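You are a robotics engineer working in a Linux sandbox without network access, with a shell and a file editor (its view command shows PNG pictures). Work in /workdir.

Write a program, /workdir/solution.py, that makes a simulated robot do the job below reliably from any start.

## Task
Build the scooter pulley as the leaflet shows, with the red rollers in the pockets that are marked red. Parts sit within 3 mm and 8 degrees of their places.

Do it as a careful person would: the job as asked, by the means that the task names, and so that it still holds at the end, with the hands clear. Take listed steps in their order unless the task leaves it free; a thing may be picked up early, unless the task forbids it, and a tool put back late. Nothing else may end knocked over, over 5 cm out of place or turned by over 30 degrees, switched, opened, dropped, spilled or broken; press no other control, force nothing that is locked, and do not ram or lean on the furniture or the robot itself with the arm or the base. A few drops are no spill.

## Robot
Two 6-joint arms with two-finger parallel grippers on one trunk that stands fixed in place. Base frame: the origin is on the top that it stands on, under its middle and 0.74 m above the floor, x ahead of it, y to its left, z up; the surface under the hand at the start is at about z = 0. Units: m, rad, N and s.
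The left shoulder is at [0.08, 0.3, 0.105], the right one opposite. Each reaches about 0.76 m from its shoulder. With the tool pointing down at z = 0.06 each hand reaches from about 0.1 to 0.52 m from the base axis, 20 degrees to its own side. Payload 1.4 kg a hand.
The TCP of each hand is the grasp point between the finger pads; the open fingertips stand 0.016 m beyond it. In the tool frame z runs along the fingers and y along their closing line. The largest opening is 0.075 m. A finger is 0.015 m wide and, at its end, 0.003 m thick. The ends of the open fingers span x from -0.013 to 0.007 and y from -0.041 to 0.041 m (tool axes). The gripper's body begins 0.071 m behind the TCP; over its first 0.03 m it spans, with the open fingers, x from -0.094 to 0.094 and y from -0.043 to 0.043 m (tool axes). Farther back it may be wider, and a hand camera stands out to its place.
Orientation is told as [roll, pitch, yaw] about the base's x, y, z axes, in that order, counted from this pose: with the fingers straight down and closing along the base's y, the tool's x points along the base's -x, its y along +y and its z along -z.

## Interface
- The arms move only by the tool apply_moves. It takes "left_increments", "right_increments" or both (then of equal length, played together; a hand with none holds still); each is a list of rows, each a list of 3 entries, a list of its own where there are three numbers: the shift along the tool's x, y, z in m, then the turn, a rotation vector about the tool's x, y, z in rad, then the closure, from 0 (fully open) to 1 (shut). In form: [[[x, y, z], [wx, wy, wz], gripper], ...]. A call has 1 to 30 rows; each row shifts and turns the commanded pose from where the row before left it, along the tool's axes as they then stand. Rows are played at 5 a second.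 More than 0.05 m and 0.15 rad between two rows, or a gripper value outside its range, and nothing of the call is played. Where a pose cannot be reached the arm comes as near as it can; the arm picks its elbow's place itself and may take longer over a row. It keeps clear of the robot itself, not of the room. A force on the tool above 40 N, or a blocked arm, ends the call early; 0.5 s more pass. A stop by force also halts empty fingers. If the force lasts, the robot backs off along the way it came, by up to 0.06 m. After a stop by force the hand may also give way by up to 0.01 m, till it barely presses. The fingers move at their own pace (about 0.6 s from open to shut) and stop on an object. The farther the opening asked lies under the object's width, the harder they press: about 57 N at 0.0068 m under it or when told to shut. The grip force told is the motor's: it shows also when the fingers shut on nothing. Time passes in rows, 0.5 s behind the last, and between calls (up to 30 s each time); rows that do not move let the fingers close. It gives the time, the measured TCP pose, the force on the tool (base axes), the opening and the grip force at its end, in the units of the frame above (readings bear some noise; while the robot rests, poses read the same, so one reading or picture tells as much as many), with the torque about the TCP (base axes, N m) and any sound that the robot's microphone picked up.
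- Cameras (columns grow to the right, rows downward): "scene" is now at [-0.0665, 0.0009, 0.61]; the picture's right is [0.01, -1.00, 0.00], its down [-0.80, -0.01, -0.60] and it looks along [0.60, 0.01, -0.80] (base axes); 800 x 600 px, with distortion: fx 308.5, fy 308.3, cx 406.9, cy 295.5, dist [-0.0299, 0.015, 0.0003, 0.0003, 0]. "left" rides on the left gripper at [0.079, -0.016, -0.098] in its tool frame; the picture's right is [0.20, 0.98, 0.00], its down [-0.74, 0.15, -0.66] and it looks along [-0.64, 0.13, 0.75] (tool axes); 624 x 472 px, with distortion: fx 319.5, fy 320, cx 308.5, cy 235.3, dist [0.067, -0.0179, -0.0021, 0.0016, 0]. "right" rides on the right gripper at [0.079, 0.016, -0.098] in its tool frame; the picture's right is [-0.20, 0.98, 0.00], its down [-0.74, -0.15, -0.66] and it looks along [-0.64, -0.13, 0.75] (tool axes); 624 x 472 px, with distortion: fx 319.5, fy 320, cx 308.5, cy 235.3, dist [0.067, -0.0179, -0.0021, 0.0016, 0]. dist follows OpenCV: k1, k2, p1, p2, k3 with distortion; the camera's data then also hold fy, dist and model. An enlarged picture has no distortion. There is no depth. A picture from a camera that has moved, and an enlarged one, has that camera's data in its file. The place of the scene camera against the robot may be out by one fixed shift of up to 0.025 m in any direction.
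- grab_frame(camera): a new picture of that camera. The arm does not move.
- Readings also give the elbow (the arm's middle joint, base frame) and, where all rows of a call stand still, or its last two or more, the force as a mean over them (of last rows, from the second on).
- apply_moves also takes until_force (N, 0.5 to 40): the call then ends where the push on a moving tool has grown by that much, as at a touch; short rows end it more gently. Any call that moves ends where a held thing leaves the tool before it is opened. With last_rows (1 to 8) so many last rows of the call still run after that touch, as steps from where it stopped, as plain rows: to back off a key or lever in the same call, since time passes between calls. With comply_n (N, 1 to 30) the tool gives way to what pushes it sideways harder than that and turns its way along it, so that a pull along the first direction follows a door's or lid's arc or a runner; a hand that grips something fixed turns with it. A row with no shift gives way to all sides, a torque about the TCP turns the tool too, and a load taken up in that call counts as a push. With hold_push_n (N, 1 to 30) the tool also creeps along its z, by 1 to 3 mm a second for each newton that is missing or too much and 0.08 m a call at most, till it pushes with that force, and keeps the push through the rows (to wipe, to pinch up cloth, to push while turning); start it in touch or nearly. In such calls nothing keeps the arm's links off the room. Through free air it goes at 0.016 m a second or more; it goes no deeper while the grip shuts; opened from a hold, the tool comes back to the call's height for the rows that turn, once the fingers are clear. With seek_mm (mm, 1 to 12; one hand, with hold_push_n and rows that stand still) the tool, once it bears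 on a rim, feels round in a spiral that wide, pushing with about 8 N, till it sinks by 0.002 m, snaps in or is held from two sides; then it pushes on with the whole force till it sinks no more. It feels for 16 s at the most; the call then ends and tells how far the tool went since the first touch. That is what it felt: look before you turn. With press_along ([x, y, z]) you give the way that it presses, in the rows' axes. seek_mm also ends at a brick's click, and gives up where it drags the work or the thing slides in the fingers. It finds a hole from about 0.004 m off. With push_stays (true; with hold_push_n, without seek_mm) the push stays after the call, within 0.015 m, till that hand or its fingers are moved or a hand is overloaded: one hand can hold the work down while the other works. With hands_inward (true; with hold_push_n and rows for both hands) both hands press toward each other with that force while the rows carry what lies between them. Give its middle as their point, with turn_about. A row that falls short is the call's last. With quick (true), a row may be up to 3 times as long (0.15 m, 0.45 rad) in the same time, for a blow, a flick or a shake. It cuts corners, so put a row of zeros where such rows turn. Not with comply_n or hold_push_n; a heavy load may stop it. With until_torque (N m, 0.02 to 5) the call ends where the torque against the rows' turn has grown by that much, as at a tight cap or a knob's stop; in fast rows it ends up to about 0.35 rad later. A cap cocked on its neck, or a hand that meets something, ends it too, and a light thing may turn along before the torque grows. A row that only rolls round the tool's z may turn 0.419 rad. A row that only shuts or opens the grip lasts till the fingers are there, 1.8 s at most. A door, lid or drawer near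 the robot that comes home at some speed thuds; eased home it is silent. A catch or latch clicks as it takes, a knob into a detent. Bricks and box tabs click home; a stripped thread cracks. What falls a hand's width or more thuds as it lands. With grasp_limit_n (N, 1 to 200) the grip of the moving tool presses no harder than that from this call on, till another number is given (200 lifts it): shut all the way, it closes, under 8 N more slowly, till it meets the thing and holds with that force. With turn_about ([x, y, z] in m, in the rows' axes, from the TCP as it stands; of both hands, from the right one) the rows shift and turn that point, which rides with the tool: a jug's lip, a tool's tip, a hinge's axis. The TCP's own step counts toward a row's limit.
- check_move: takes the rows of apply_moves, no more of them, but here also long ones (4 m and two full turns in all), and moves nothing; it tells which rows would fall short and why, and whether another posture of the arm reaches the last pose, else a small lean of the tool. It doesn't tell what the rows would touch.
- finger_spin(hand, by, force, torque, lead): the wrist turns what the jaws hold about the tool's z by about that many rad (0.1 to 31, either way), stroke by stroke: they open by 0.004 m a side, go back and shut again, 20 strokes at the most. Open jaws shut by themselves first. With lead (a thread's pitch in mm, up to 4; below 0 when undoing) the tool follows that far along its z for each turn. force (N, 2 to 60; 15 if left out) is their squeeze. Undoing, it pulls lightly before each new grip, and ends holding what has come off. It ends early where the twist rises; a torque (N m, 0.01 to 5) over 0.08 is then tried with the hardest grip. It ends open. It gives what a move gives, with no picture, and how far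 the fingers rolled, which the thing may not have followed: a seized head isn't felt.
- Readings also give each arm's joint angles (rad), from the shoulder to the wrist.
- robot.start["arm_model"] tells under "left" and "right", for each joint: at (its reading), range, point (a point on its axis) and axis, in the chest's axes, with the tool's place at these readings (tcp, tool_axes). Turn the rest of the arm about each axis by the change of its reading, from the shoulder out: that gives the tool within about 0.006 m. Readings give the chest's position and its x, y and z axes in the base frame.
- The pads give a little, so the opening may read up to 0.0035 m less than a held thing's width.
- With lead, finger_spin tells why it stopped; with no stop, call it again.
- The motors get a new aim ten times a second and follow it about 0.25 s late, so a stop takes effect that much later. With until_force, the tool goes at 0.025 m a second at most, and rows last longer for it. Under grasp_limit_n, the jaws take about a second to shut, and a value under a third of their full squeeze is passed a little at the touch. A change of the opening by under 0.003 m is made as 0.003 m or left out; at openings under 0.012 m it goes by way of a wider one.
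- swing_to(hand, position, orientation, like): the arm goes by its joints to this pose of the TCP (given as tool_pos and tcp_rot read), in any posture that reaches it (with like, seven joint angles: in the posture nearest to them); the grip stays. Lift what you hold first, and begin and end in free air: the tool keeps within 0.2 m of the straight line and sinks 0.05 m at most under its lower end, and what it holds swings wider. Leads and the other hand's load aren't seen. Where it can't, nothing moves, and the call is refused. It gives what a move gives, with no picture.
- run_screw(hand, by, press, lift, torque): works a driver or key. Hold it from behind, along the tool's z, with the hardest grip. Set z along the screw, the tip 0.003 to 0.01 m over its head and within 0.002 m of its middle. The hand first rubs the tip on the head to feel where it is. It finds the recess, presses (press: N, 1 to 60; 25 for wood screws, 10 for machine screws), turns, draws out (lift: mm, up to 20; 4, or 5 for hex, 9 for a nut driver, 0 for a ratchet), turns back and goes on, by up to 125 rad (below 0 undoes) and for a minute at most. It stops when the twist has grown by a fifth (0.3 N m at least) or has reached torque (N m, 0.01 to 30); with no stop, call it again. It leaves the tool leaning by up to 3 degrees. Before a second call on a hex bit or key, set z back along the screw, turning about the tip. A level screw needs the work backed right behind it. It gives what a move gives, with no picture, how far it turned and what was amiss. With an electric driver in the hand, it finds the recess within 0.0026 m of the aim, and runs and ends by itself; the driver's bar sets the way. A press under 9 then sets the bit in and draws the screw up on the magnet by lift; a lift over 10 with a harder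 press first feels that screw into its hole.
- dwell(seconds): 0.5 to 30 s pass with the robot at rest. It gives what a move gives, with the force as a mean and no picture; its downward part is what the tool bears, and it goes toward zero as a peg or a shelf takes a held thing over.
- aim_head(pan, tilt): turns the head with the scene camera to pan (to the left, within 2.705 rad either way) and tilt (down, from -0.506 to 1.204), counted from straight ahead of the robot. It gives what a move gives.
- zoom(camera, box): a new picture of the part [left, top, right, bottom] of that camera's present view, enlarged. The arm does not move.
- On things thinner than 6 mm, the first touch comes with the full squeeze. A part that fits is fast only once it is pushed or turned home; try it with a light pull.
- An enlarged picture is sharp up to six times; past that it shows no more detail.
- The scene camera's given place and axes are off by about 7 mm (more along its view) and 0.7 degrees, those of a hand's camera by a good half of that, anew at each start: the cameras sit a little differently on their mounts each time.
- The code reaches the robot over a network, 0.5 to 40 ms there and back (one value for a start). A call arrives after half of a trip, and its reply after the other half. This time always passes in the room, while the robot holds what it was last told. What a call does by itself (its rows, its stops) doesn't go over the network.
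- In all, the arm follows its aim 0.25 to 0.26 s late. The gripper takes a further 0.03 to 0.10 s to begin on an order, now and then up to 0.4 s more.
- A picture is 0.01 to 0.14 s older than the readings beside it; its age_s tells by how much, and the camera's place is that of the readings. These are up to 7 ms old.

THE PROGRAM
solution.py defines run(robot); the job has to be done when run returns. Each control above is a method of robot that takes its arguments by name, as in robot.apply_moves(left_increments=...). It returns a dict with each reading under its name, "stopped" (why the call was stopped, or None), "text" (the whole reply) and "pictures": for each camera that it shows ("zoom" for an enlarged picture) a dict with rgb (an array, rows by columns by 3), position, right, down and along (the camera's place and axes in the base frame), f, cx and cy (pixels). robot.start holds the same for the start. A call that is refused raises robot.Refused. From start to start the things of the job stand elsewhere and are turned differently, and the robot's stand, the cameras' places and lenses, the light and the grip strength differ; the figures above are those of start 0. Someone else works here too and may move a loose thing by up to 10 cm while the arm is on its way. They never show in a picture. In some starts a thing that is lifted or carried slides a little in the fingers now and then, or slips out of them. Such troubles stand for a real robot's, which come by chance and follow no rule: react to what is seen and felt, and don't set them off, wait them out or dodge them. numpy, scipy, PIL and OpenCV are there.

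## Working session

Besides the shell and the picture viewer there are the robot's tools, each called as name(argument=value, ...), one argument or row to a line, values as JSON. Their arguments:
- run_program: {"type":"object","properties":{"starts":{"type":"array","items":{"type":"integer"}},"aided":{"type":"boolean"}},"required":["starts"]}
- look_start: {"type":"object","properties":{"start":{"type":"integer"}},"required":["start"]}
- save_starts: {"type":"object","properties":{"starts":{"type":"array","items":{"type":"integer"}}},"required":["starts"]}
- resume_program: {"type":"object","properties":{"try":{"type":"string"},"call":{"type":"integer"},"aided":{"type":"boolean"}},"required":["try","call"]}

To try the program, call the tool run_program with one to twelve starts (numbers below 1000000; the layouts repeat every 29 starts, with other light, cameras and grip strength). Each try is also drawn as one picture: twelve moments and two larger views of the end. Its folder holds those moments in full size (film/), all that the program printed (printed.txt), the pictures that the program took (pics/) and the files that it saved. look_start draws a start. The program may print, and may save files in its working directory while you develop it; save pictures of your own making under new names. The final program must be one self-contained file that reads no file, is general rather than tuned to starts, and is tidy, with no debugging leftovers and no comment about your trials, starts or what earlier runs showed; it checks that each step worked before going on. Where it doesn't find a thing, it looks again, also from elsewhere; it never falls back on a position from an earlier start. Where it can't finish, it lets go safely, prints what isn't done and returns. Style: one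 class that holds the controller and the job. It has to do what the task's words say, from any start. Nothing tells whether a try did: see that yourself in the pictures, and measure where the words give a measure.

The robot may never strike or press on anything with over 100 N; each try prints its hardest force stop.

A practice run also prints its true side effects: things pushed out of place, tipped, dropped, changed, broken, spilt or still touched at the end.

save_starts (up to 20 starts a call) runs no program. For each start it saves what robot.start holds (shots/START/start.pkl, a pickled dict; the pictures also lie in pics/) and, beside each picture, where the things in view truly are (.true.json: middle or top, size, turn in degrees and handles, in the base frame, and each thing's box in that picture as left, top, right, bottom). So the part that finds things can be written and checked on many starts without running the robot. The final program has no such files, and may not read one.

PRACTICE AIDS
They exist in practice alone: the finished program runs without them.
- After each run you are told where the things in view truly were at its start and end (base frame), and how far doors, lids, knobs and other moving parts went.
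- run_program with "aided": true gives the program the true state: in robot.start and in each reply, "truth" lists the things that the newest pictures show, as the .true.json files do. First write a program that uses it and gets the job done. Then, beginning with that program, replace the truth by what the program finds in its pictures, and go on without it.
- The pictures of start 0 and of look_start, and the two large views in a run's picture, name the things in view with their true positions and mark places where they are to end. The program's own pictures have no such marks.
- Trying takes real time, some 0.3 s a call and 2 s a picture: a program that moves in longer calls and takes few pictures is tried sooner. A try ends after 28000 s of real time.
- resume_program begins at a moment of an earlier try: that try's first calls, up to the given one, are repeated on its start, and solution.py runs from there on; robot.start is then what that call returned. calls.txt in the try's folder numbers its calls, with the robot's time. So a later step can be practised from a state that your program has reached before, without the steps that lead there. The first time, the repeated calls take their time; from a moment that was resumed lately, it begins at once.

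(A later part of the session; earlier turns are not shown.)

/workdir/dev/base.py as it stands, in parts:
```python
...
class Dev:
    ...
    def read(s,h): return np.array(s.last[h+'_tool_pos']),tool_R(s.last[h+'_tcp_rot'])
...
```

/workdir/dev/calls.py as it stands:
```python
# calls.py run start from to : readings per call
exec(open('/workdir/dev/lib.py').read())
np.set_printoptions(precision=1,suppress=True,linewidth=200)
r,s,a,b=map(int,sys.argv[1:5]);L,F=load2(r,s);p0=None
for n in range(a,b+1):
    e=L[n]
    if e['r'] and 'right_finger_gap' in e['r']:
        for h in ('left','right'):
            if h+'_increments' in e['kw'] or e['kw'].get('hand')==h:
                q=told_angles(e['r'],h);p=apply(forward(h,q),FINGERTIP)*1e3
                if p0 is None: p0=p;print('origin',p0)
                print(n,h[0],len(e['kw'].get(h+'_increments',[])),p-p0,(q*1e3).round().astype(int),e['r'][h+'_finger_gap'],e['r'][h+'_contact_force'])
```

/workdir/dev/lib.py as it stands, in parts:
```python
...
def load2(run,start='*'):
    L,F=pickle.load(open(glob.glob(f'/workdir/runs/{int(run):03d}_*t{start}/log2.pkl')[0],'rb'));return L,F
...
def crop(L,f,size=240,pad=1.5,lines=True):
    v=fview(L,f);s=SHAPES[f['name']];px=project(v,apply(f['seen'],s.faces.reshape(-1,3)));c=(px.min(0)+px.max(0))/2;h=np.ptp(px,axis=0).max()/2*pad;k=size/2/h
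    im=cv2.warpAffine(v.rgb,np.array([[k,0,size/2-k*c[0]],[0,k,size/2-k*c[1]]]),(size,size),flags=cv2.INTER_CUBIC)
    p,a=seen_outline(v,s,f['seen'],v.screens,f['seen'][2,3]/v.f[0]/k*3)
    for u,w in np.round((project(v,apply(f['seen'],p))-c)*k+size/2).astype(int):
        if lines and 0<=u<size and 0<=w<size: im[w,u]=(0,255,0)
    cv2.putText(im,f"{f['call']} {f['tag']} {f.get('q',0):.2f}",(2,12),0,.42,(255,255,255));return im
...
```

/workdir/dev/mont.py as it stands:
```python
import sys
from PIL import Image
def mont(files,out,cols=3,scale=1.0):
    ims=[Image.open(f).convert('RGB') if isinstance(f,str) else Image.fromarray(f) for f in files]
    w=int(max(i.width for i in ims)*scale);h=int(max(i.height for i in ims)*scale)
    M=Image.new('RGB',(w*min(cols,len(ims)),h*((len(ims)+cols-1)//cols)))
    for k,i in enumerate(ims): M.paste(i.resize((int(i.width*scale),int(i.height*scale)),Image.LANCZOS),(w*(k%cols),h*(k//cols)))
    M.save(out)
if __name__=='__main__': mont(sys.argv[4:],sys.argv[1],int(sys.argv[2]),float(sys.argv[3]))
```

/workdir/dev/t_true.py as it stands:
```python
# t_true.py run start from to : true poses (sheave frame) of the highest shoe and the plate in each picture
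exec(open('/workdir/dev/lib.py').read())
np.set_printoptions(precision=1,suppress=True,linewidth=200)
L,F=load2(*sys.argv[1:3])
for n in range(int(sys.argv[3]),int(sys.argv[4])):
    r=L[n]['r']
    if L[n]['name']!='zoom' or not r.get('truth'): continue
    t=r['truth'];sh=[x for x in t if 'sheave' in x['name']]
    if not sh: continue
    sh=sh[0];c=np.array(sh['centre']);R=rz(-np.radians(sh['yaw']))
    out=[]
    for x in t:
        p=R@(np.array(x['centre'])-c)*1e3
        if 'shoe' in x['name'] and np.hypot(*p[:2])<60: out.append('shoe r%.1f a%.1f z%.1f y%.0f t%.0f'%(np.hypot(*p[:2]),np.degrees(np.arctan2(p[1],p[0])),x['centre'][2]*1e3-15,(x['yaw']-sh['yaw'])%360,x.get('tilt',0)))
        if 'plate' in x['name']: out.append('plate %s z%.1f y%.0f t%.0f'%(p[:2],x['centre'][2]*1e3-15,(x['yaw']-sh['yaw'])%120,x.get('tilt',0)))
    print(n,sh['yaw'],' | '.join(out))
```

```bash
cd /workdir && python dev/t_true.py 33 43 284 312; python dev/calls.py 33 43 298 309; awk '{n=substr($1,2)+0} n>=284&&n<=304' runs/033_start43/trace.txt | cut -c1-110; python - <<'E'
exec(open('/workdir/dev/lib.py').read())
L,F=load2(33,43)
ims=[]
for n in (288,296,300,302,304):
    f=[f for f in F if f['call']==n and f['tag']=='load'][0];ims.append(crop(L,f,300,2.0,lines=False))
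ims.append(crop(L,[f for f in F if f['call']==309 and f['tag']=='seat'][0],300,3.0,lines=False))
mont(ims,'/tmp/m.png',3)
E
```

```text
284 -144.0 plate [0. 0.] z36.0 y0 t0 | shoe r36.6 a-91.0 z55.0 y270 t0
288 -144.0 plate [-0.6 -0.8] z36.0 y0 t3 | shoe r41.4 a-88.9 z38.0 y269 t0
290 -144.0 plate [ 0.2 -1.4] z38.0 y0 t6 | shoe r41.4 a-88.9 z37.0 y270 t0
294 -146.0 plate [-0.6 -0.8] z36.0 y2 t3 | shoe r41.0 a-89.9 z38.0 y272 t0
296 -146.0 plate [-0.6 -0.8] z36.0 y2 t3 | shoe r41.0 a-89.9 z37.0 y271 t1
300 -147.0 plate [0. 0.] z36.0 y2 t3 | shoe r41.0 a-88.9 z37.0 y271 t1
302 -147.0 plate [ 0.3 -1.4] z40.0 y3 t11 | shoe r41.0 a-88.9 z36.0 y271 t0
304 -147.0 plate [ 0.6 -2.8] z42.0 y3 t17 | shoe r41.0 a-88.9 z35.0 y271 t1
309 -147.0 plate [ 0.8 -0.5] z36.0 y2 t0 | shoe r26.4 a-85.7 z38.0 y71 t90
origin [396.  187.9  52.7]
298 l 4 [0. 0. 0.] [-410  545 -197 -267   64 -518] 0.0149 [1.1, -1.9, 0.1]
299 l 6 [ 0.6 -0.3 -5.7] [-410  541 -170 -299   64 -517] 0.0149 [2.3, -1.1, 5.6]
301 l 2 [ 0.8 -0.3 -7.3] [-410  541 -164 -306   63 -524] 0.0149 [1.3, -2.9, 8.4]
303 l 2 [ 0.7 -0.4 -8.2] [-412  538 -156 -314   66 -525] 0.0149 [1.7, -1.7, 8.0]
305 l 2 [-0.3 -1.1 -6.5] [-414  534 -157 -309   64 -525] 0.0149 [0.4, -1.1, 4.7]
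306 l 2 [-0.2 -0.8 -6.4] [-414  534 -157 -309   66 -525] 0.0211 [1.0, 1.0, 1.1]
307 l 5 [-0.4 -1.1 22.2] [-414  525 -257 -199   64 -525] 0.0211 [-0.1, 0.6, -1.4]
308 l 2 [-0.4 -0.7 24.3] [-414  525 -265 -190   66 -525] 0.0701 [-0.7, 1.1, -1.4]
[284]   miss [-0.9,-0.6,54.9,0.3,0.3,0.0] q 0.76 0.84 held [1.1,0.0,-1.9,0.1,0.2,0.0]  plate [0.3,-0.3,28.4,-0
[288]   miss [3.5,0.0,38.2,-0.4,0.3,-0.7] q 0.77 0.84 held [1.3,-0.0,-2.2,-0.1,0.1,-0.0]  plate [0.4,-0.4,28.5
[290]   miss [3.5,0.0,37.6,-0.3,0.4,-0.4] q 0.77 0.83 held [1.3,-0.1,-2.2,-0.0,-0.1,-0.1]  plate [0.5,-0.4,28.
[294]   miss [3.3,-0.4,37.9,-0.1,0.5,1.8] q 0.77 0.85 held [1.2,-0.0,-2.0,0.1,0.3,-0.1]  plate [0.1,0.1,28.5,0
[296]   miss [3.3,-0.4,37.7,-0.2,1.2,0.4] q 0.79 0.85 held [1.1,-0.0,-1.9,0.1,-0.1,-0.0]  plate [0.0,0.1,28.6,
[300]   miss [3.4,-0.4,37.8,-0.5,0.6,0.7] q 0.78 0.86 held [1.2,-0.0,-2.0,0.1,-0.1,-0.1]  plate [0.0,0.3,28.5,
[302]   miss [3.3,-0.4,36.6,-0.3,0.7,0.5] q 0.78 0.85 held [1.1,-0.0,-1.9,0.2,-0.2,-0.1]  plate [-0.1,0.2,28.1
[304]   miss [3.3,-0.4,35.7,-0.5,0.6,0.2] q 0.76 0.87 held [1.1,0.0,-1.9,0.2,-0.1,-0.1]  plate [0.0,0.1,28.4,-
[304]   lower True [3.3,-0.4,35.7,-0.5,0.6,0.2] [1.7, -1.7, 8.0]
```

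View /tmp/m.png

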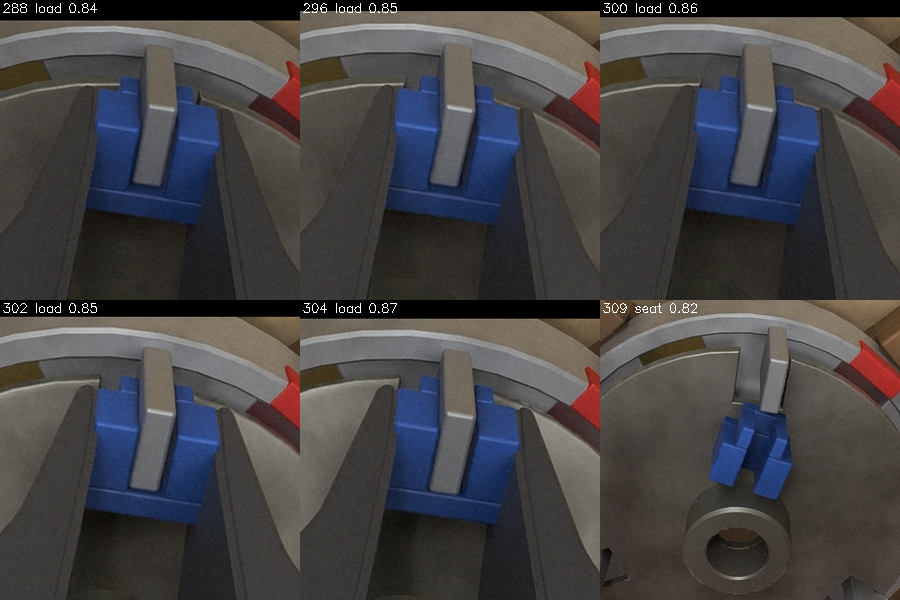

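```bash
cd /workdir && wc -l src/*.py
```

```text
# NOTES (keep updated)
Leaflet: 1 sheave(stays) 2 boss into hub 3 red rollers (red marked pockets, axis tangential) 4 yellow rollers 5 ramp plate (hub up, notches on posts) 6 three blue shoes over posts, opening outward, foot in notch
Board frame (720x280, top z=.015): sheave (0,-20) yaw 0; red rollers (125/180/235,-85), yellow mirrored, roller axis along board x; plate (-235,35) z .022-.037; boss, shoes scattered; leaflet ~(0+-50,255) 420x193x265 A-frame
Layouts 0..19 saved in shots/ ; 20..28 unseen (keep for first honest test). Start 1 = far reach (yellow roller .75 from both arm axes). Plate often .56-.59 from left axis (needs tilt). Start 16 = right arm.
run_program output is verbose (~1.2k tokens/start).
Dev layout: src/NN_*.py are pieces concatenated into solution.py; dev/lib.py (draw, shape_fit), dev/base.py (Dev class for experiments), dev/mont.py (montage)
Arm (canonical a1..a6): axis at (.06,+-.3), shoulder +.02, z=.105; upper (0,0,.264); fore (.245,0,.06); W=j5+(0,0,-.074); TCP=W+(-.044,0,-.1663). q_read=[s*a1,a2,0,a3+pi/2,a4+pi/2,pi/2+-a5,+-a6]; a4<=-.035 limits vertical reach (r<=.505 at z=.03, .435 at z=.12)
A row out of reach ENDS the call (key 'left hand out of reach, ...' in reply, stopped=None) and rebases the command. Stiction ~+-2mm (up to 9mm z at far reach). joint readings/tcp_rot rounded to 0.1deg; apply_moves gives no pictures.
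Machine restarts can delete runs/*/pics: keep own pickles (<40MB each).
    22 src/00_header.py
    80 src/10_geometry.py
    96 src/15_arm.py
    66 src/20_shapes.py
   108 src/25_parts.py
   208 src/30_vision.py
   258 src/40_finding.py
   206 src/50_room.py
   215 src/55_grasps.py
   618 src/60_class.py
   496 src/70_job.py
  2373 total
```

```bash
cd /workdir && cat src/70_job.py
```

```text
    # ------------------------------------------------------------ picking

    def sight(self, arm, part):
        """Looks at a lying part with the hand's camera and corrects its pose."""
        kind = part.kind
        view = self.screened(self.hand_look(arm, ball_round(part.T[:3, 3], kind.size + 0.016)))
        guesses = [pose(rz(yaw) @ part.T[:3, :3], part.T[:3, 3] + rise * UP) for rise in (0, 0.006) for yaw in (0, -0.15, 0.15)]
        fit = favourite([rate(view, kind, *best_fit(view, kind.shape, [T], 0.014, height=0.003)) for T in guesses], 1.03)
        fit = favourite([fit, self.identify(view, kind, project(view, fit.seen[:3, 3]))])
        if fit.quality < kind.enough:
            self.forget(part)
            raise RuntimeError(f"the {kind.name} is no longer where it was seen")
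        part.T = fit.T

    def forget(self, part):
        self.lying = [other for other in self.lying if other is not part]
        self.lost_at = part.T[:3, 3]

    def approach(self, plan):
        """Hovers over the part and looks, till the plan that follows from the picture suits the hand's pose."""
        arm, part = plan.arm, plan.part
        for _ in range(4):
            self.set_gap(arm, plan.width + max(FIT.spare, plan.manner.spare))
            expected = part.T @ plan.grasp @ plan.lead
            self.travel(arm, lifted(arm.name, angles_for(arm, expected)[0], HOVER))
            self.sight(arm, part)
            plan = self.plan([arm], [part])
            if (np.abs(between(expected, part.T @ plan.grasp @ plan.lead)) < np.repeat([0.012, 0.3], 3)).all():
                return plan
        raise RuntimeError(f"the pose of the {part.kind.name} is unclear")

    def reach_for(self, plan):
        """Shuts the fingers on the part; a little higher if they stop too wide, on what it lies in.

        A stretched arm has play, so it looks once more from just above.
        """
        arm, part, manner = plan.arm, plan.part, plan.manner
        goal, middle = part.T @ plan.grasp, part.T[:3, 3]
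        if manner is STRETCH:
            self.land(arm, raised(arm.name, angles_for(arm, goal)[0], 0.012), 0.003)
            self.sight(arm, part)
            goal = shifted(goal, (part.T[:3, 3] - middle).clip(-0.006, 0.006))
            plan.grasp = inv(part.T) @ goal
        self.set_gap(arm, plan.width + manner.spare)
        for higher in (0, 0.0025, 0.005):
            if higher:
                self.grip(arm, plan.width + manner.spare)
            T = shifted(goal, higher * shallower(goal))
            self.land(arm, angles_for(arm, T @ plan.lead)[0])
            if manner.press:
                self.move(arm, [(angles_for(arm, shifted(T, -manner.press * shallower(T)))[0], 0.004, None)])
            self.grip(arm, 0)
            if self.gap(arm) < plan.width + 0.0005 or manner is SCOOP:
                return

    def pick(self, plan):
        plan = self.approach(plan)
        arm, part, kind = plan.arm, plan.part, plan.part.kind
        self.reach_for(plan)
        self.forget(part)
        turn, narrowest = plan.grasp[:3, :3].T, plan.width
        if plan.manner.low:
            turn = squared_up(kind, turn)
        if plan.manner is FREE:
            usual = grasps_of(kind)[0]
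            turn, narrowest = usual[len(usual) // 2, :3, :3].T, min(width for _, width in kind.spans) / 1000
        taken = pose(turn, (inv(self.tool(arm)) @ part.T)[:3, 3] * [1, 0, 1])
        arm.held = Record(kind=kind, T=taken, taken=taken, width=self.gap(arm) + 0.001, source=part.T, plan=plan,
                          fits=plan.manner is FIT)
        if not max(narrowest - 0.004, 0.001) < self.gap(arm) < plan.width + 0.0005:
            self.let_go(arm)
            raise RuntimeError(f"the fingers did not get the {kind.name}")

    def holds(self, arm):
        return self.gap(arm) > min(0.009, arm.held.plan.width - 0.002)

    def check_grip(self, arm):
        held = arm.held
        if not self.holds(arm):
            raise RuntimeError(f"the fingers have lost the {held.kind.name}")
        if held.fits and abs(self.gap(arm) - held.width) > 0.003:
            held.fits = False
            raise RuntimeError(f"the {held.kind.name} has turned in the fingers")

    def fetch(self, kind):
        """Picks up a part of this kind, unless it proves to be seated or the board has to come nearer first."""
        if self.missing(kind):
            self.search(kind)
        if not self.seats_for(kind) or self.found_seated(kind):
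            return
        parts = self.at_hand(kind)
        try:
            arm = self.plan(self.arms, parts).arm
        except RuntimeError:
            middle = parts[0].T[:3, 3]
            if far_off(middle) and on_board(self.board, middle) and self.board_slack > BOARD_PULL / 2:
                self.draw_board()
                return
            arm = self.visit(middle)
            if arm:
                self.sight(arm, parts[0])
            arm = self.plan(self.arms, parts).arm
        self.engage(arm)
        self.pick(self.plan([arm], parts))

    def draw_board(self):
        """Pulls the board a little nearer, by a block of the sheave's fixture, and maps it anew."""
        poses, way = board_grasps(self.board)
        gap, pull = 0.036, self.board_slack * way
        costs = np.array([sum(self.pose_costs(arm, T, gap, ((0, 0), (HOVER, 2))) for T in (poses, shifted(poses, pull)))
                          + 10 * np.abs(angles_for(arm, poses)[0][:, 4]) for arm in self.arms])
        if costs.min() == np.inf or apply(shifted(self.board, pull), BOARD.lines)[..., 0].min() < 0.1:
            raise RuntimeError("a part is out of reach, and the board can't be drawn nearer")
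        j, k = np.unravel_index(np.argmin(costs), costs.shape)
        arm, before = self.arms[j], self.board[:3, 3]
        self.engage(arm)
        self.set_gap(arm, gap)
        self.travel(arm, lifted(arm.name, angles_for(arm, poses[k])[0], HOVER))
        self.see_sheave(self.hand_look(arm, ball_round(apply(self.sheave, 0.02 * UP), 0.065)))
        self.land(arm, angles_for(arm, shifted(poses[k], self.sheave[:3, 3] - apply(self.board, FIXTURE)))[0])
        self.grip(arm, 0)
        try:
            self.haul(arm, way, self.board_slack)
        finally:
            self.relax(arm)
            self.grip(arm, gap)
            self.follow_board(pull)
            self.board_slack -= np.linalg.norm(self.board[:3, 3] - before)

    def haul(self, arm, way, length):
        """Draws what the fingers hold along by nearly this length; the soft arm has to be aimed well ahead of it."""
        start = self.tool(arm)
        for ahead in np.arange(length, length + 0.05, 0.005):
            if self.gap(arm) < 0.01:
                raise RuntimeError("the fingers have no hold of the board")
            self.move(arm, [(angles_for(arm, shifted(start, ahead * way))[0], 0.003, None)])
            if (apply(self.tool(arm), FINGERTIP) - apply(start, FINGERTIP)) @ way > length - 0.003:
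                return

    def at_hand(self, kind):
        """The parts of a kind to choose from; those that lie on the pulley have to go first."""
        parts = [part for part in self.lying if part.kind is kind]
        return [part for part in parts if self.on_sheave(part.T[:3, 3])] or parts

    def engage(self, arm):
        if self.working is self.other(arm):
            self.park(self.working)
        self.working = arm
        if not arm.calibrated:
            self.calibrate(arm)

    # ------------------------------------------------------------ measuring at the sheave

    def see_load(self, arm, view):
        """Measures the held part, which may have slid or turned in the plane between the fingers.

        The plate may also have spun on its hub. A shoe is a little nearer than it looks, as its edges are rounded.
        """
        def fit_from(T):
            return rate(view, kind, fit_in_room(view, kind.shape, T, level_prior(T, **spreads)))

        held, kind, flat = arm.held, arm.held.kind, pose(rx(np.pi / 2))
        view = Record(**{**vars(view), "camera": flat @ arm.eye})
        T, spreads = flat @ held.taken, dict(shift=0.0015, height=0.0004, tilt=0.012, yaw=0.04)
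        turns = [0] if kind.rests is ROLLER_RESTS else np.arange(-0.45, 0.46, 0.075)
        slid = best_fit(view, kind.shape, [pose(rz(turn) @ T[:3, :3], T[:3, 3]) for turn in turns], 0.009, **spreads)
        slid += best_fit(view, kind.shape, [T], 0.009, **spreads) if kind is SHOE else []
        kept = fit_from(T)
        for fit in slid:
            rate(view, kind, fit).quality *= 1 - 0.25 * (kind is SHOE) * turn_between(fit.T, T)
        best = favourite([kept] + [fit for fit in slid if fit.quality > kind.enough])
        if kind is PLATE:
            best = favourite([best] + [fit_from(best.T @ pose(rz(spin))) for spin in (-0.1, -0.05, 0.05, 0.1)], 1.03)
        if best is not kept or kind is PLATE and turn_between(best.T, T) > 0.04:
            held.taken = inv(flat) @ best.T
        held.T = shifted(inv(flat) @ best.T, 0.0015 * (kind is SHOE) * unit(arm.eye[:3, 3] * [1, 0, 1]))
        return best

    def see_sheave(self, view, covers=()):
        """Corrects the poses of the sheave and of the plate on it; the parts built in and the covers hide some of them."""
        whole = joined(self.sheave_shape, *self.solids([*self.built, *covers]))
        level = levelled(self.sheave, BOARD_TOP)
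        fit, = best_fit(view, whole, [level], 0.007, tilt=0.01, yaw=0.05)
        for yaw in (0, 0.2, -0.2, 0.4, -0.4):
            if fit.share < 0.55:
                other = best_slide(view, whole, level @ pose(rz(yaw)), 0.02)
                fit = other if other.share > fit.share + 0.07 * (yaw != 0) else fit
        if fit.share < 0.4:
            raise RuntimeError("the sheave is no longer where it was seen")
        self.sheave = fit.T
        others = [part for part in self.built if part.kind is not PLATE]
        view.screens = np.r_[view.screens, apply(fit.seen, joined(self.sheave_shape, *self.solids(others)).faces)]
        if self.plate():
            self.see_plate(view, covers, yaw_of(inv(level) @ fit.T))
        return fit

    def see_plate(self, view, covers, turned):
        """Corrects the plate's pose on the sheave. If no notch shows, the sheave is taken to have turned under it."""
        plate = self.plate()
        covered = joined(PLATE.shape, *[moved(inv(plate.T), solid) for solid in self.solids(covers)])
        level = self.sheave @ levelled(plate.T, PLATE_HEIGHT)
        points, along = seen_outline(view, covered, inv(view.camera) @ level, view.screens, 0.001)
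        notch_shows = (np.abs((unit(points) * along).sum(1)) > 0.8).sum() >= 8
        yaws, spread = ((0, -0.035, 0.035, -0.07, 0.07), 0.03) if notch_shows else ([-turned], 0.0003)
        guesses = [level @ pose(rz(yaw)) for yaw in yaws]
        fits = [fit_in_room(view, covered, T, level_prior(T, 0.002, 0.0003, 0.01, spread), 0.0008) for T in guesses]
        best = favourite([rate(view, PLATE, fit) for fit in fits], 1.02)
        plate.T = inv(self.sheave) @ best.T
        view.screens = np.r_[view.screens, apply(best.seen, PLATE.shape.faces)]

    def look_in_hand(self, arm):
        """Measures the sheave and the held part in one picture."""
        self.check_grip(arm)
        held = arm.held
        load = ball_round(apply(self.tool(arm), held.T[:3, 3]), held.kind.size + 0.005)
        view = self.hand_look(arm, np.r_[apply(self.sheave, arc(0.054, 0.024, count=12)), load])
        self.see_sheave(behind(view, apply(inv(arm.eye) @ held.T, held.kind.shape.faces)))
        self.see_load(arm, self.screened(view))

    def inspect(self, arm, place, unsure=False):
        """The pose, in the sheave's frame, of the part in or askew on this seat; None if none is to be seen there."""
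        kind = place.kind
        view = self.hand_look(arm, apply(self.sheave, np.r_[arc(0.056, 0.02, count=12), arc(0.053, 0.048, count=12)]))
        self.see_sheave(view, [Record(kind=kind, T=place.home)])
        home = self.sheave @ place.home
        spreads = dict(shift=place.play[0], height=place.play[1], tilt=0.003 if kind is BOSS else 0.03, yaw=0.05)
        guesses = [shifted(home, height * UP) for height in np.arange(0, place.entry - place.home[2, 3] + 0.002, 0.002)]
        fits = [fit_in_room(view, kind.shape, home, level_prior(home, **spreads))]
        fit = favourite([rate(view, kind, fit) for fit in fits + best_fit(view, kind.shape, guesses, 0.005, **spreads)])
        if kind.colour and fit.quality < 0.5:
            fit = favourite([fit, self.identify(view, kind, project(view, fit.seen[:3, 3]))], 1.4)
        if fit.quality < (0.46 + FLATTERY if unsure and not kind.colour else 0.9 * kind.enough):
            return None
        return inv(self.sheave) @ fit.T

    # ------------------------------------------------------------ placing

    def choose_seat(self, arm):
        """The seat for the held part, and the part's pose over it in the sheave's frame: None if it can't get there."""
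        kind, grasps = arm.held.kind, inv(arm.held.T)[None]
        seats = self.seats_for(kind)
        cost = self.place_costs(arm, kind, seats, grasps, arm.held.width)[0]
        detours = self.detour(arm, self.place_poses(kind, seats, grasps, lambda s: s.entry))[0]
        j, k = np.unravel_index(np.argmin(detours if self.on_posts(arm) else cost + 0.3 * detours), cost.shape)
        return seats[j], seats[j].T @ kind.alike[k] if arm.held.fits and cost[j, k] < np.inf else None

    def on_posts(self, arm):
        """Whether the hand holds the plate down between the posts."""
        x, y, z = self.carried_pose(arm)[:3, 3]
        return arm.held.kind is PLATE and np.hypot(x, y) < 0.008 and z < 0.04

    def propped(self, arm):
        """Whether the hand holds the plate with some of its rim well above the seat."""
        rim = apply(self.carried_pose(arm), arc(PLATE.size, 0, count=12))
        return arm.held.kind is PLATE and rim[:, 2].max() > PLATE_HEIGHT + 0.007

    def over(self, arm, place, target, at):
        """The angles that hold the part at a point given in the seat's axes."""
        T = self.sheave @ shifted(target, place.axes[:3, :3] @ at)
        angles, room = angles_for(arm, T @ inv(arm.held.T))
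        if room < -0.04:
            raise RuntimeError(f"the {arm.held.kind.name} can't be brought to its seat as it is held")
        return angles

    def carried_pose(self, arm):
        """The held part's pose in the sheave's frame."""
        return inv(self.sheave) @ self.tool(arm) @ arm.held.T

    def lower(self, arm, place, target, leeway):
        """Sinks the part into its seat, with a few newtons at most; whether it went in, but for the leeway."""
        if place.kind is SHOE:
            return self.slide_down(arm, place, target)
        for beyond in (0, 0.003, 0.006):
            self.move(arm, [(self.over(arm, place, target, (place.release - beyond) * UP), 0.005, None)])
            self.look_in_hand(arm)
            _, aside, height = off_seat(place, target, self.carried_pose(arm))[:3]
            if height + max(abs(aside) - 0.001, 0) < place.caught + leeway:
                return True
        return False

    def slide_down(self, arm, place, target):
        """Sinks a shoe with its back leaning on the post.

        It also leans toward the plate's notch, more so each time that its foot comes to bear on the plate:
        that turns the post to the notch. A plate that lies too far out is drawn back with the foot.
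        """
        def go(*points):
            self.move(arm, [(self.over(arm, place, target, at), 0.004, None) for at in points])

        for height in (0.0465, 0.0435, 0.0405):
            if self.carried_pose(arm)[2, 3] > 0.048:
                go(height * UP)
        notch = notch_offset(self.plate().T, place)[1]
        side = notch + np.clip(0.8 * notch, -0.001, 0.001)
        for attempt in range(6):
            lean = 0.006 + 0.0004 * attempt
            go([lean, side, 0.0435])
            for beyond in (0.001, 0.004, 0.007):
                go([lean, side, place.release - beyond])
                self.look_in_hand(arm)
                _, aside, height = off_seat(place, target, self.carried_pose(arm))[:3]
                outward, notch, risen = notch_offset(self.plate().T, place)
                caught = height - min(risen, 0) < place.caught
                if caught or height > 0.047:
                    return caught
                if self.plate().T[:3, 2] @ place.axes[:3, 0] > 0.018:
                    break
            back = [0.0005 if outward > 0.0005 else lean, side]
            side += (1 + attempt / 4) * np.clip(1.2 * (notch - aside), -0.0009, 0.0009)
            go([*back, 0.037 - beyond], [*back, 0.0435], [0.002, side, 0.0435])
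        return False

    def thread(self, arm, place, target):
        """Lines the plate's notches up over the posts, and brings it down between them."""
        for _ in range(4):
            self.land(arm, raised(arm.name, self.over(arm, place, target, place.entry * UP), 0.019), hop=0.008)
            self.look_in_hand(arm)
            miss = off_seat(place, target, self.carried_pose(arm))
            if np.hypot(*miss[:2]) + PLATE.size * abs(miss[5]) < 0.0025:
                break
        self.move(arm, [(self.over(arm, place, target, (place.entry + 0.003) * UP), 0.005, None)])

    def insert(self, arm, place, target):
        """Lines the held part up just over its seat till the picture agrees, and sinks it in; whether that worked.

        Slanting fingers may come to bear on the sheave first, so a part that stops short again and again gets some leeway.
        """
        plate, entry, balks = place.kind is PLATE, place.entry * UP, 0
        if not self.on_posts(arm):
            self.carry(arm, raised(arm.name, self.over(arm, place, target, entry), 0.027 if plate else 0.014))
        self.look_in_hand(arm)
        if plate and not self.on_posts(arm):
            self.thread(arm, place, target)
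        for attempt in range(16):
            self.land(arm, self.over(arm, place, target, entry), 0.0004 + 0.7 * place.slack[1], 0.007 if plate else 0.013)
            self.look_in_hand(arm)
            miss = off_seat(place, target, shifted(self.carried_pose(arm), -entry))
            lined_up = (np.abs(miss) < place.slack * (1 + attempt / 10)).all()
            if lined_up and (plate or self.lower(arm, place, target, 0.0005 * min(balks, 3))):
                return True
            balks += lined_up or self.propped(arm)
            if balks == (2 if plate else 3 if place.kind is SHOE else 5):
                break
        return False

    def let_go(self, arm):
        """Opens the fingers a little and draws the hand back."""
        plan, arm.held = arm.held.plan, None
        self.relax(arm)
        self.grip(arm, self.gap(arm) + plan.manner.parting)
        if plan.manner is SCOOP:
            self.move(arm, [(angles_for(arm, self.tool(arm) @ plan.lead)[0], 0.008, None)])
        self.move(arm, [(raised(arm.name, self.angles(arm), HOVER), 0.012, None)])

    def confirm(self, arm, place, unsure=False):
        """Whether a part is at this seat. It counts as built in if it sits right; else it is to be picked up again."""
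        self.grip(arm, 0.07)
        T = self.inspect(arm, place, unsure)
        if T is None:
            return False
        if seated(place, T) and (place.kind is not PLATE or all(notch_fits(T, s) for s in self.seats_for(SHOE))):
            self.count_in(place, T)
        else:
            self.lying.append(Record(kind=place.kind, T=self.sheave @ T))
        return True

    def found_seated(self, kind):
        """Takes a better look at a small part that seems to lie just off a seat; whether it sits in it after all."""
        for part in self.at_hand(kind) if kind is not PLATE else []:
            for place in self.seats_for(kind):
                home = (self.sheave @ place.home)[:3, 3]
                arm = np.linalg.norm(part.T[:3, 3] - home) < 0.012 and self.visit(home)
                T = self.inspect(arm, place, unsure=True) if arm else None
                if T is not None and seated(place, T):
                    self.forget(part)
                    self.count_in(place, T)
                    return True
        return False

    def count_in(self, place, T):
        self.open_seats = [other for other in self.open_seats if other is not place]
        self.built.append(Record(kind=place.kind, T=T, seat=place))

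    def reopen(self, part):
        self.built = [other for other in self.built if other is not part]
        self.open_seats.append(part.seat)
        self.lying.append(Record(kind=part.kind, T=self.sheave @ part.T))

    def set_down(self, arm):
        """Puts the held part on the board."""
        held, T = arm.held, self.release_pose(arm)
        self.carry(arm, raised(arm.name, angles_for(arm, T @ inv(held.T))[0], 0.012))
        self.check_grip(arm)
        goal = T @ inv(held.T)
        self.see_load(arm, self.hand_look(arm, ball_round(apply(self.tool(arm), held.T[:3, 3]), held.kind.size + 0.015)))
        goal = shifted(goal, (T - goal @ held.T)[:3, 3] - 0.001 * UP)
        self.move(arm, [(angles_for(arm, goal)[0], 0.006, None)])
        middle = np.r_[apply(self.tool(arm), held.T[:3, 3])[:2], T[2, 3]]
        self.lying.append(Record(kind=held.kind, T=pose(settling(held.kind, T[None, :3, :3])[0][0], middle)))
        self.let_go(arm)

    # ------------------------------------------------------------ the job

    def build_in(self, arm):
        """Fits the held part, or else sets it down.

        If a shoe doesn't go in, the plate is to be lined up anew; if the plate doesn't, something under it is amiss.
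        """
        place, target = self.choose_seat(arm)
        if target is not None and self.insert(arm, place, target) or self.on_posts(arm) and not self.propped(arm):
            self.let_go(arm)
            if not self.confirm(arm, place):
                raise RuntimeError(f"the {place.kind.name} is not at its seat")
            return
        self.set_down(arm)
        if target is not None:
            print(f"Setback: the {place.kind.name} does not go into its seat")
            if place.kind is SHOE:
                self.reopen(self.plate())
            elif place.kind is PLATE:
                self.review()

    def advance(self):
        """Takes the leaflet's next step."""
        if not any(arm.held for arm in self.arms):
            self.fetch(next(kind for kind in KINDS if self.seats_for(kind)))
        for arm in self.arms:
            if arm.held:
                self.build_in(arm)

    def review(self):
        """Looks over the rollers or, once the plate is on, the shoes; one that is off its seat is to be fitted again."""
        for part in [part for part in self.built if part.kind is SHOE or part.kind.colour and not self.plate()]:
            self.reopen(part)
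            self.found_seated(part.kind)

    def recover(self):
        """Takes stock after a setback. A part that was lost over a seat may have fallen into it."""
        for arm in self.arms:
            if arm.held and not self.holds(arm):
                seats, at = self.seats_for(arm.held.kind), self.carried_pose(arm)[:3, 3]
                self.lost_at = apply(self.sheave, np.minimum(at, [1, 1, 0.036]))
                self.let_go(arm)
                for place in seats:
                    if np.linalg.norm(at[:2] - place.T[:2, 3]) < 0.01:
                        self.confirm(arm, place, unsure=True)
        if not any(arm.held for arm in self.arms):
            self.survey()

    def assemble(self):
        """Fits part after part; gives up after some tries in a row that bring no headway."""
        trouble, most, tries = None, 0, 0
        while self.open_seats or trouble:
            if tries == 12:
                raise RuntimeError(trouble or "a part does not stay in its seat")
            try:
                if trouble:
                    self.recover()
                trouble = None
                if self.open_seats:
                    self.advance()
                if not self.open_seats:
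                    self.review()
            except self.setbacks as setback:
                trouble = setback
                print("Setback:", setback)
            most, tries = (len(self.built), 0) if len(self.built) > most else (most, tries + 1)

    def withdraw(self):
        """Sets down what is still held, and folds the arms."""
        for _ in range(3):
            try:
                for arm in self.arms:
                    if arm.held and self.holds(arm):
                        self.set_down(arm)
                self.park_both()
                return
            except self.setbacks as setback:
                print("Setback:", setback)

    def build(self):
        try:
            self.find_work()
            self.survey()
            self.outset = self.overview()
            self.assemble()
            print("The pulley is built.")
        except self.setbacks as trouble:
            print("Stopped:", trouble)
            left = [place.kind for place in self.open_seats] if self.built else KINDS
            print("Not done:", ", ".join(kind.name for kind in left) or "the last check")
        self.withdraw()


def run(robot):
    PulleyBuilder(robot).build()
```

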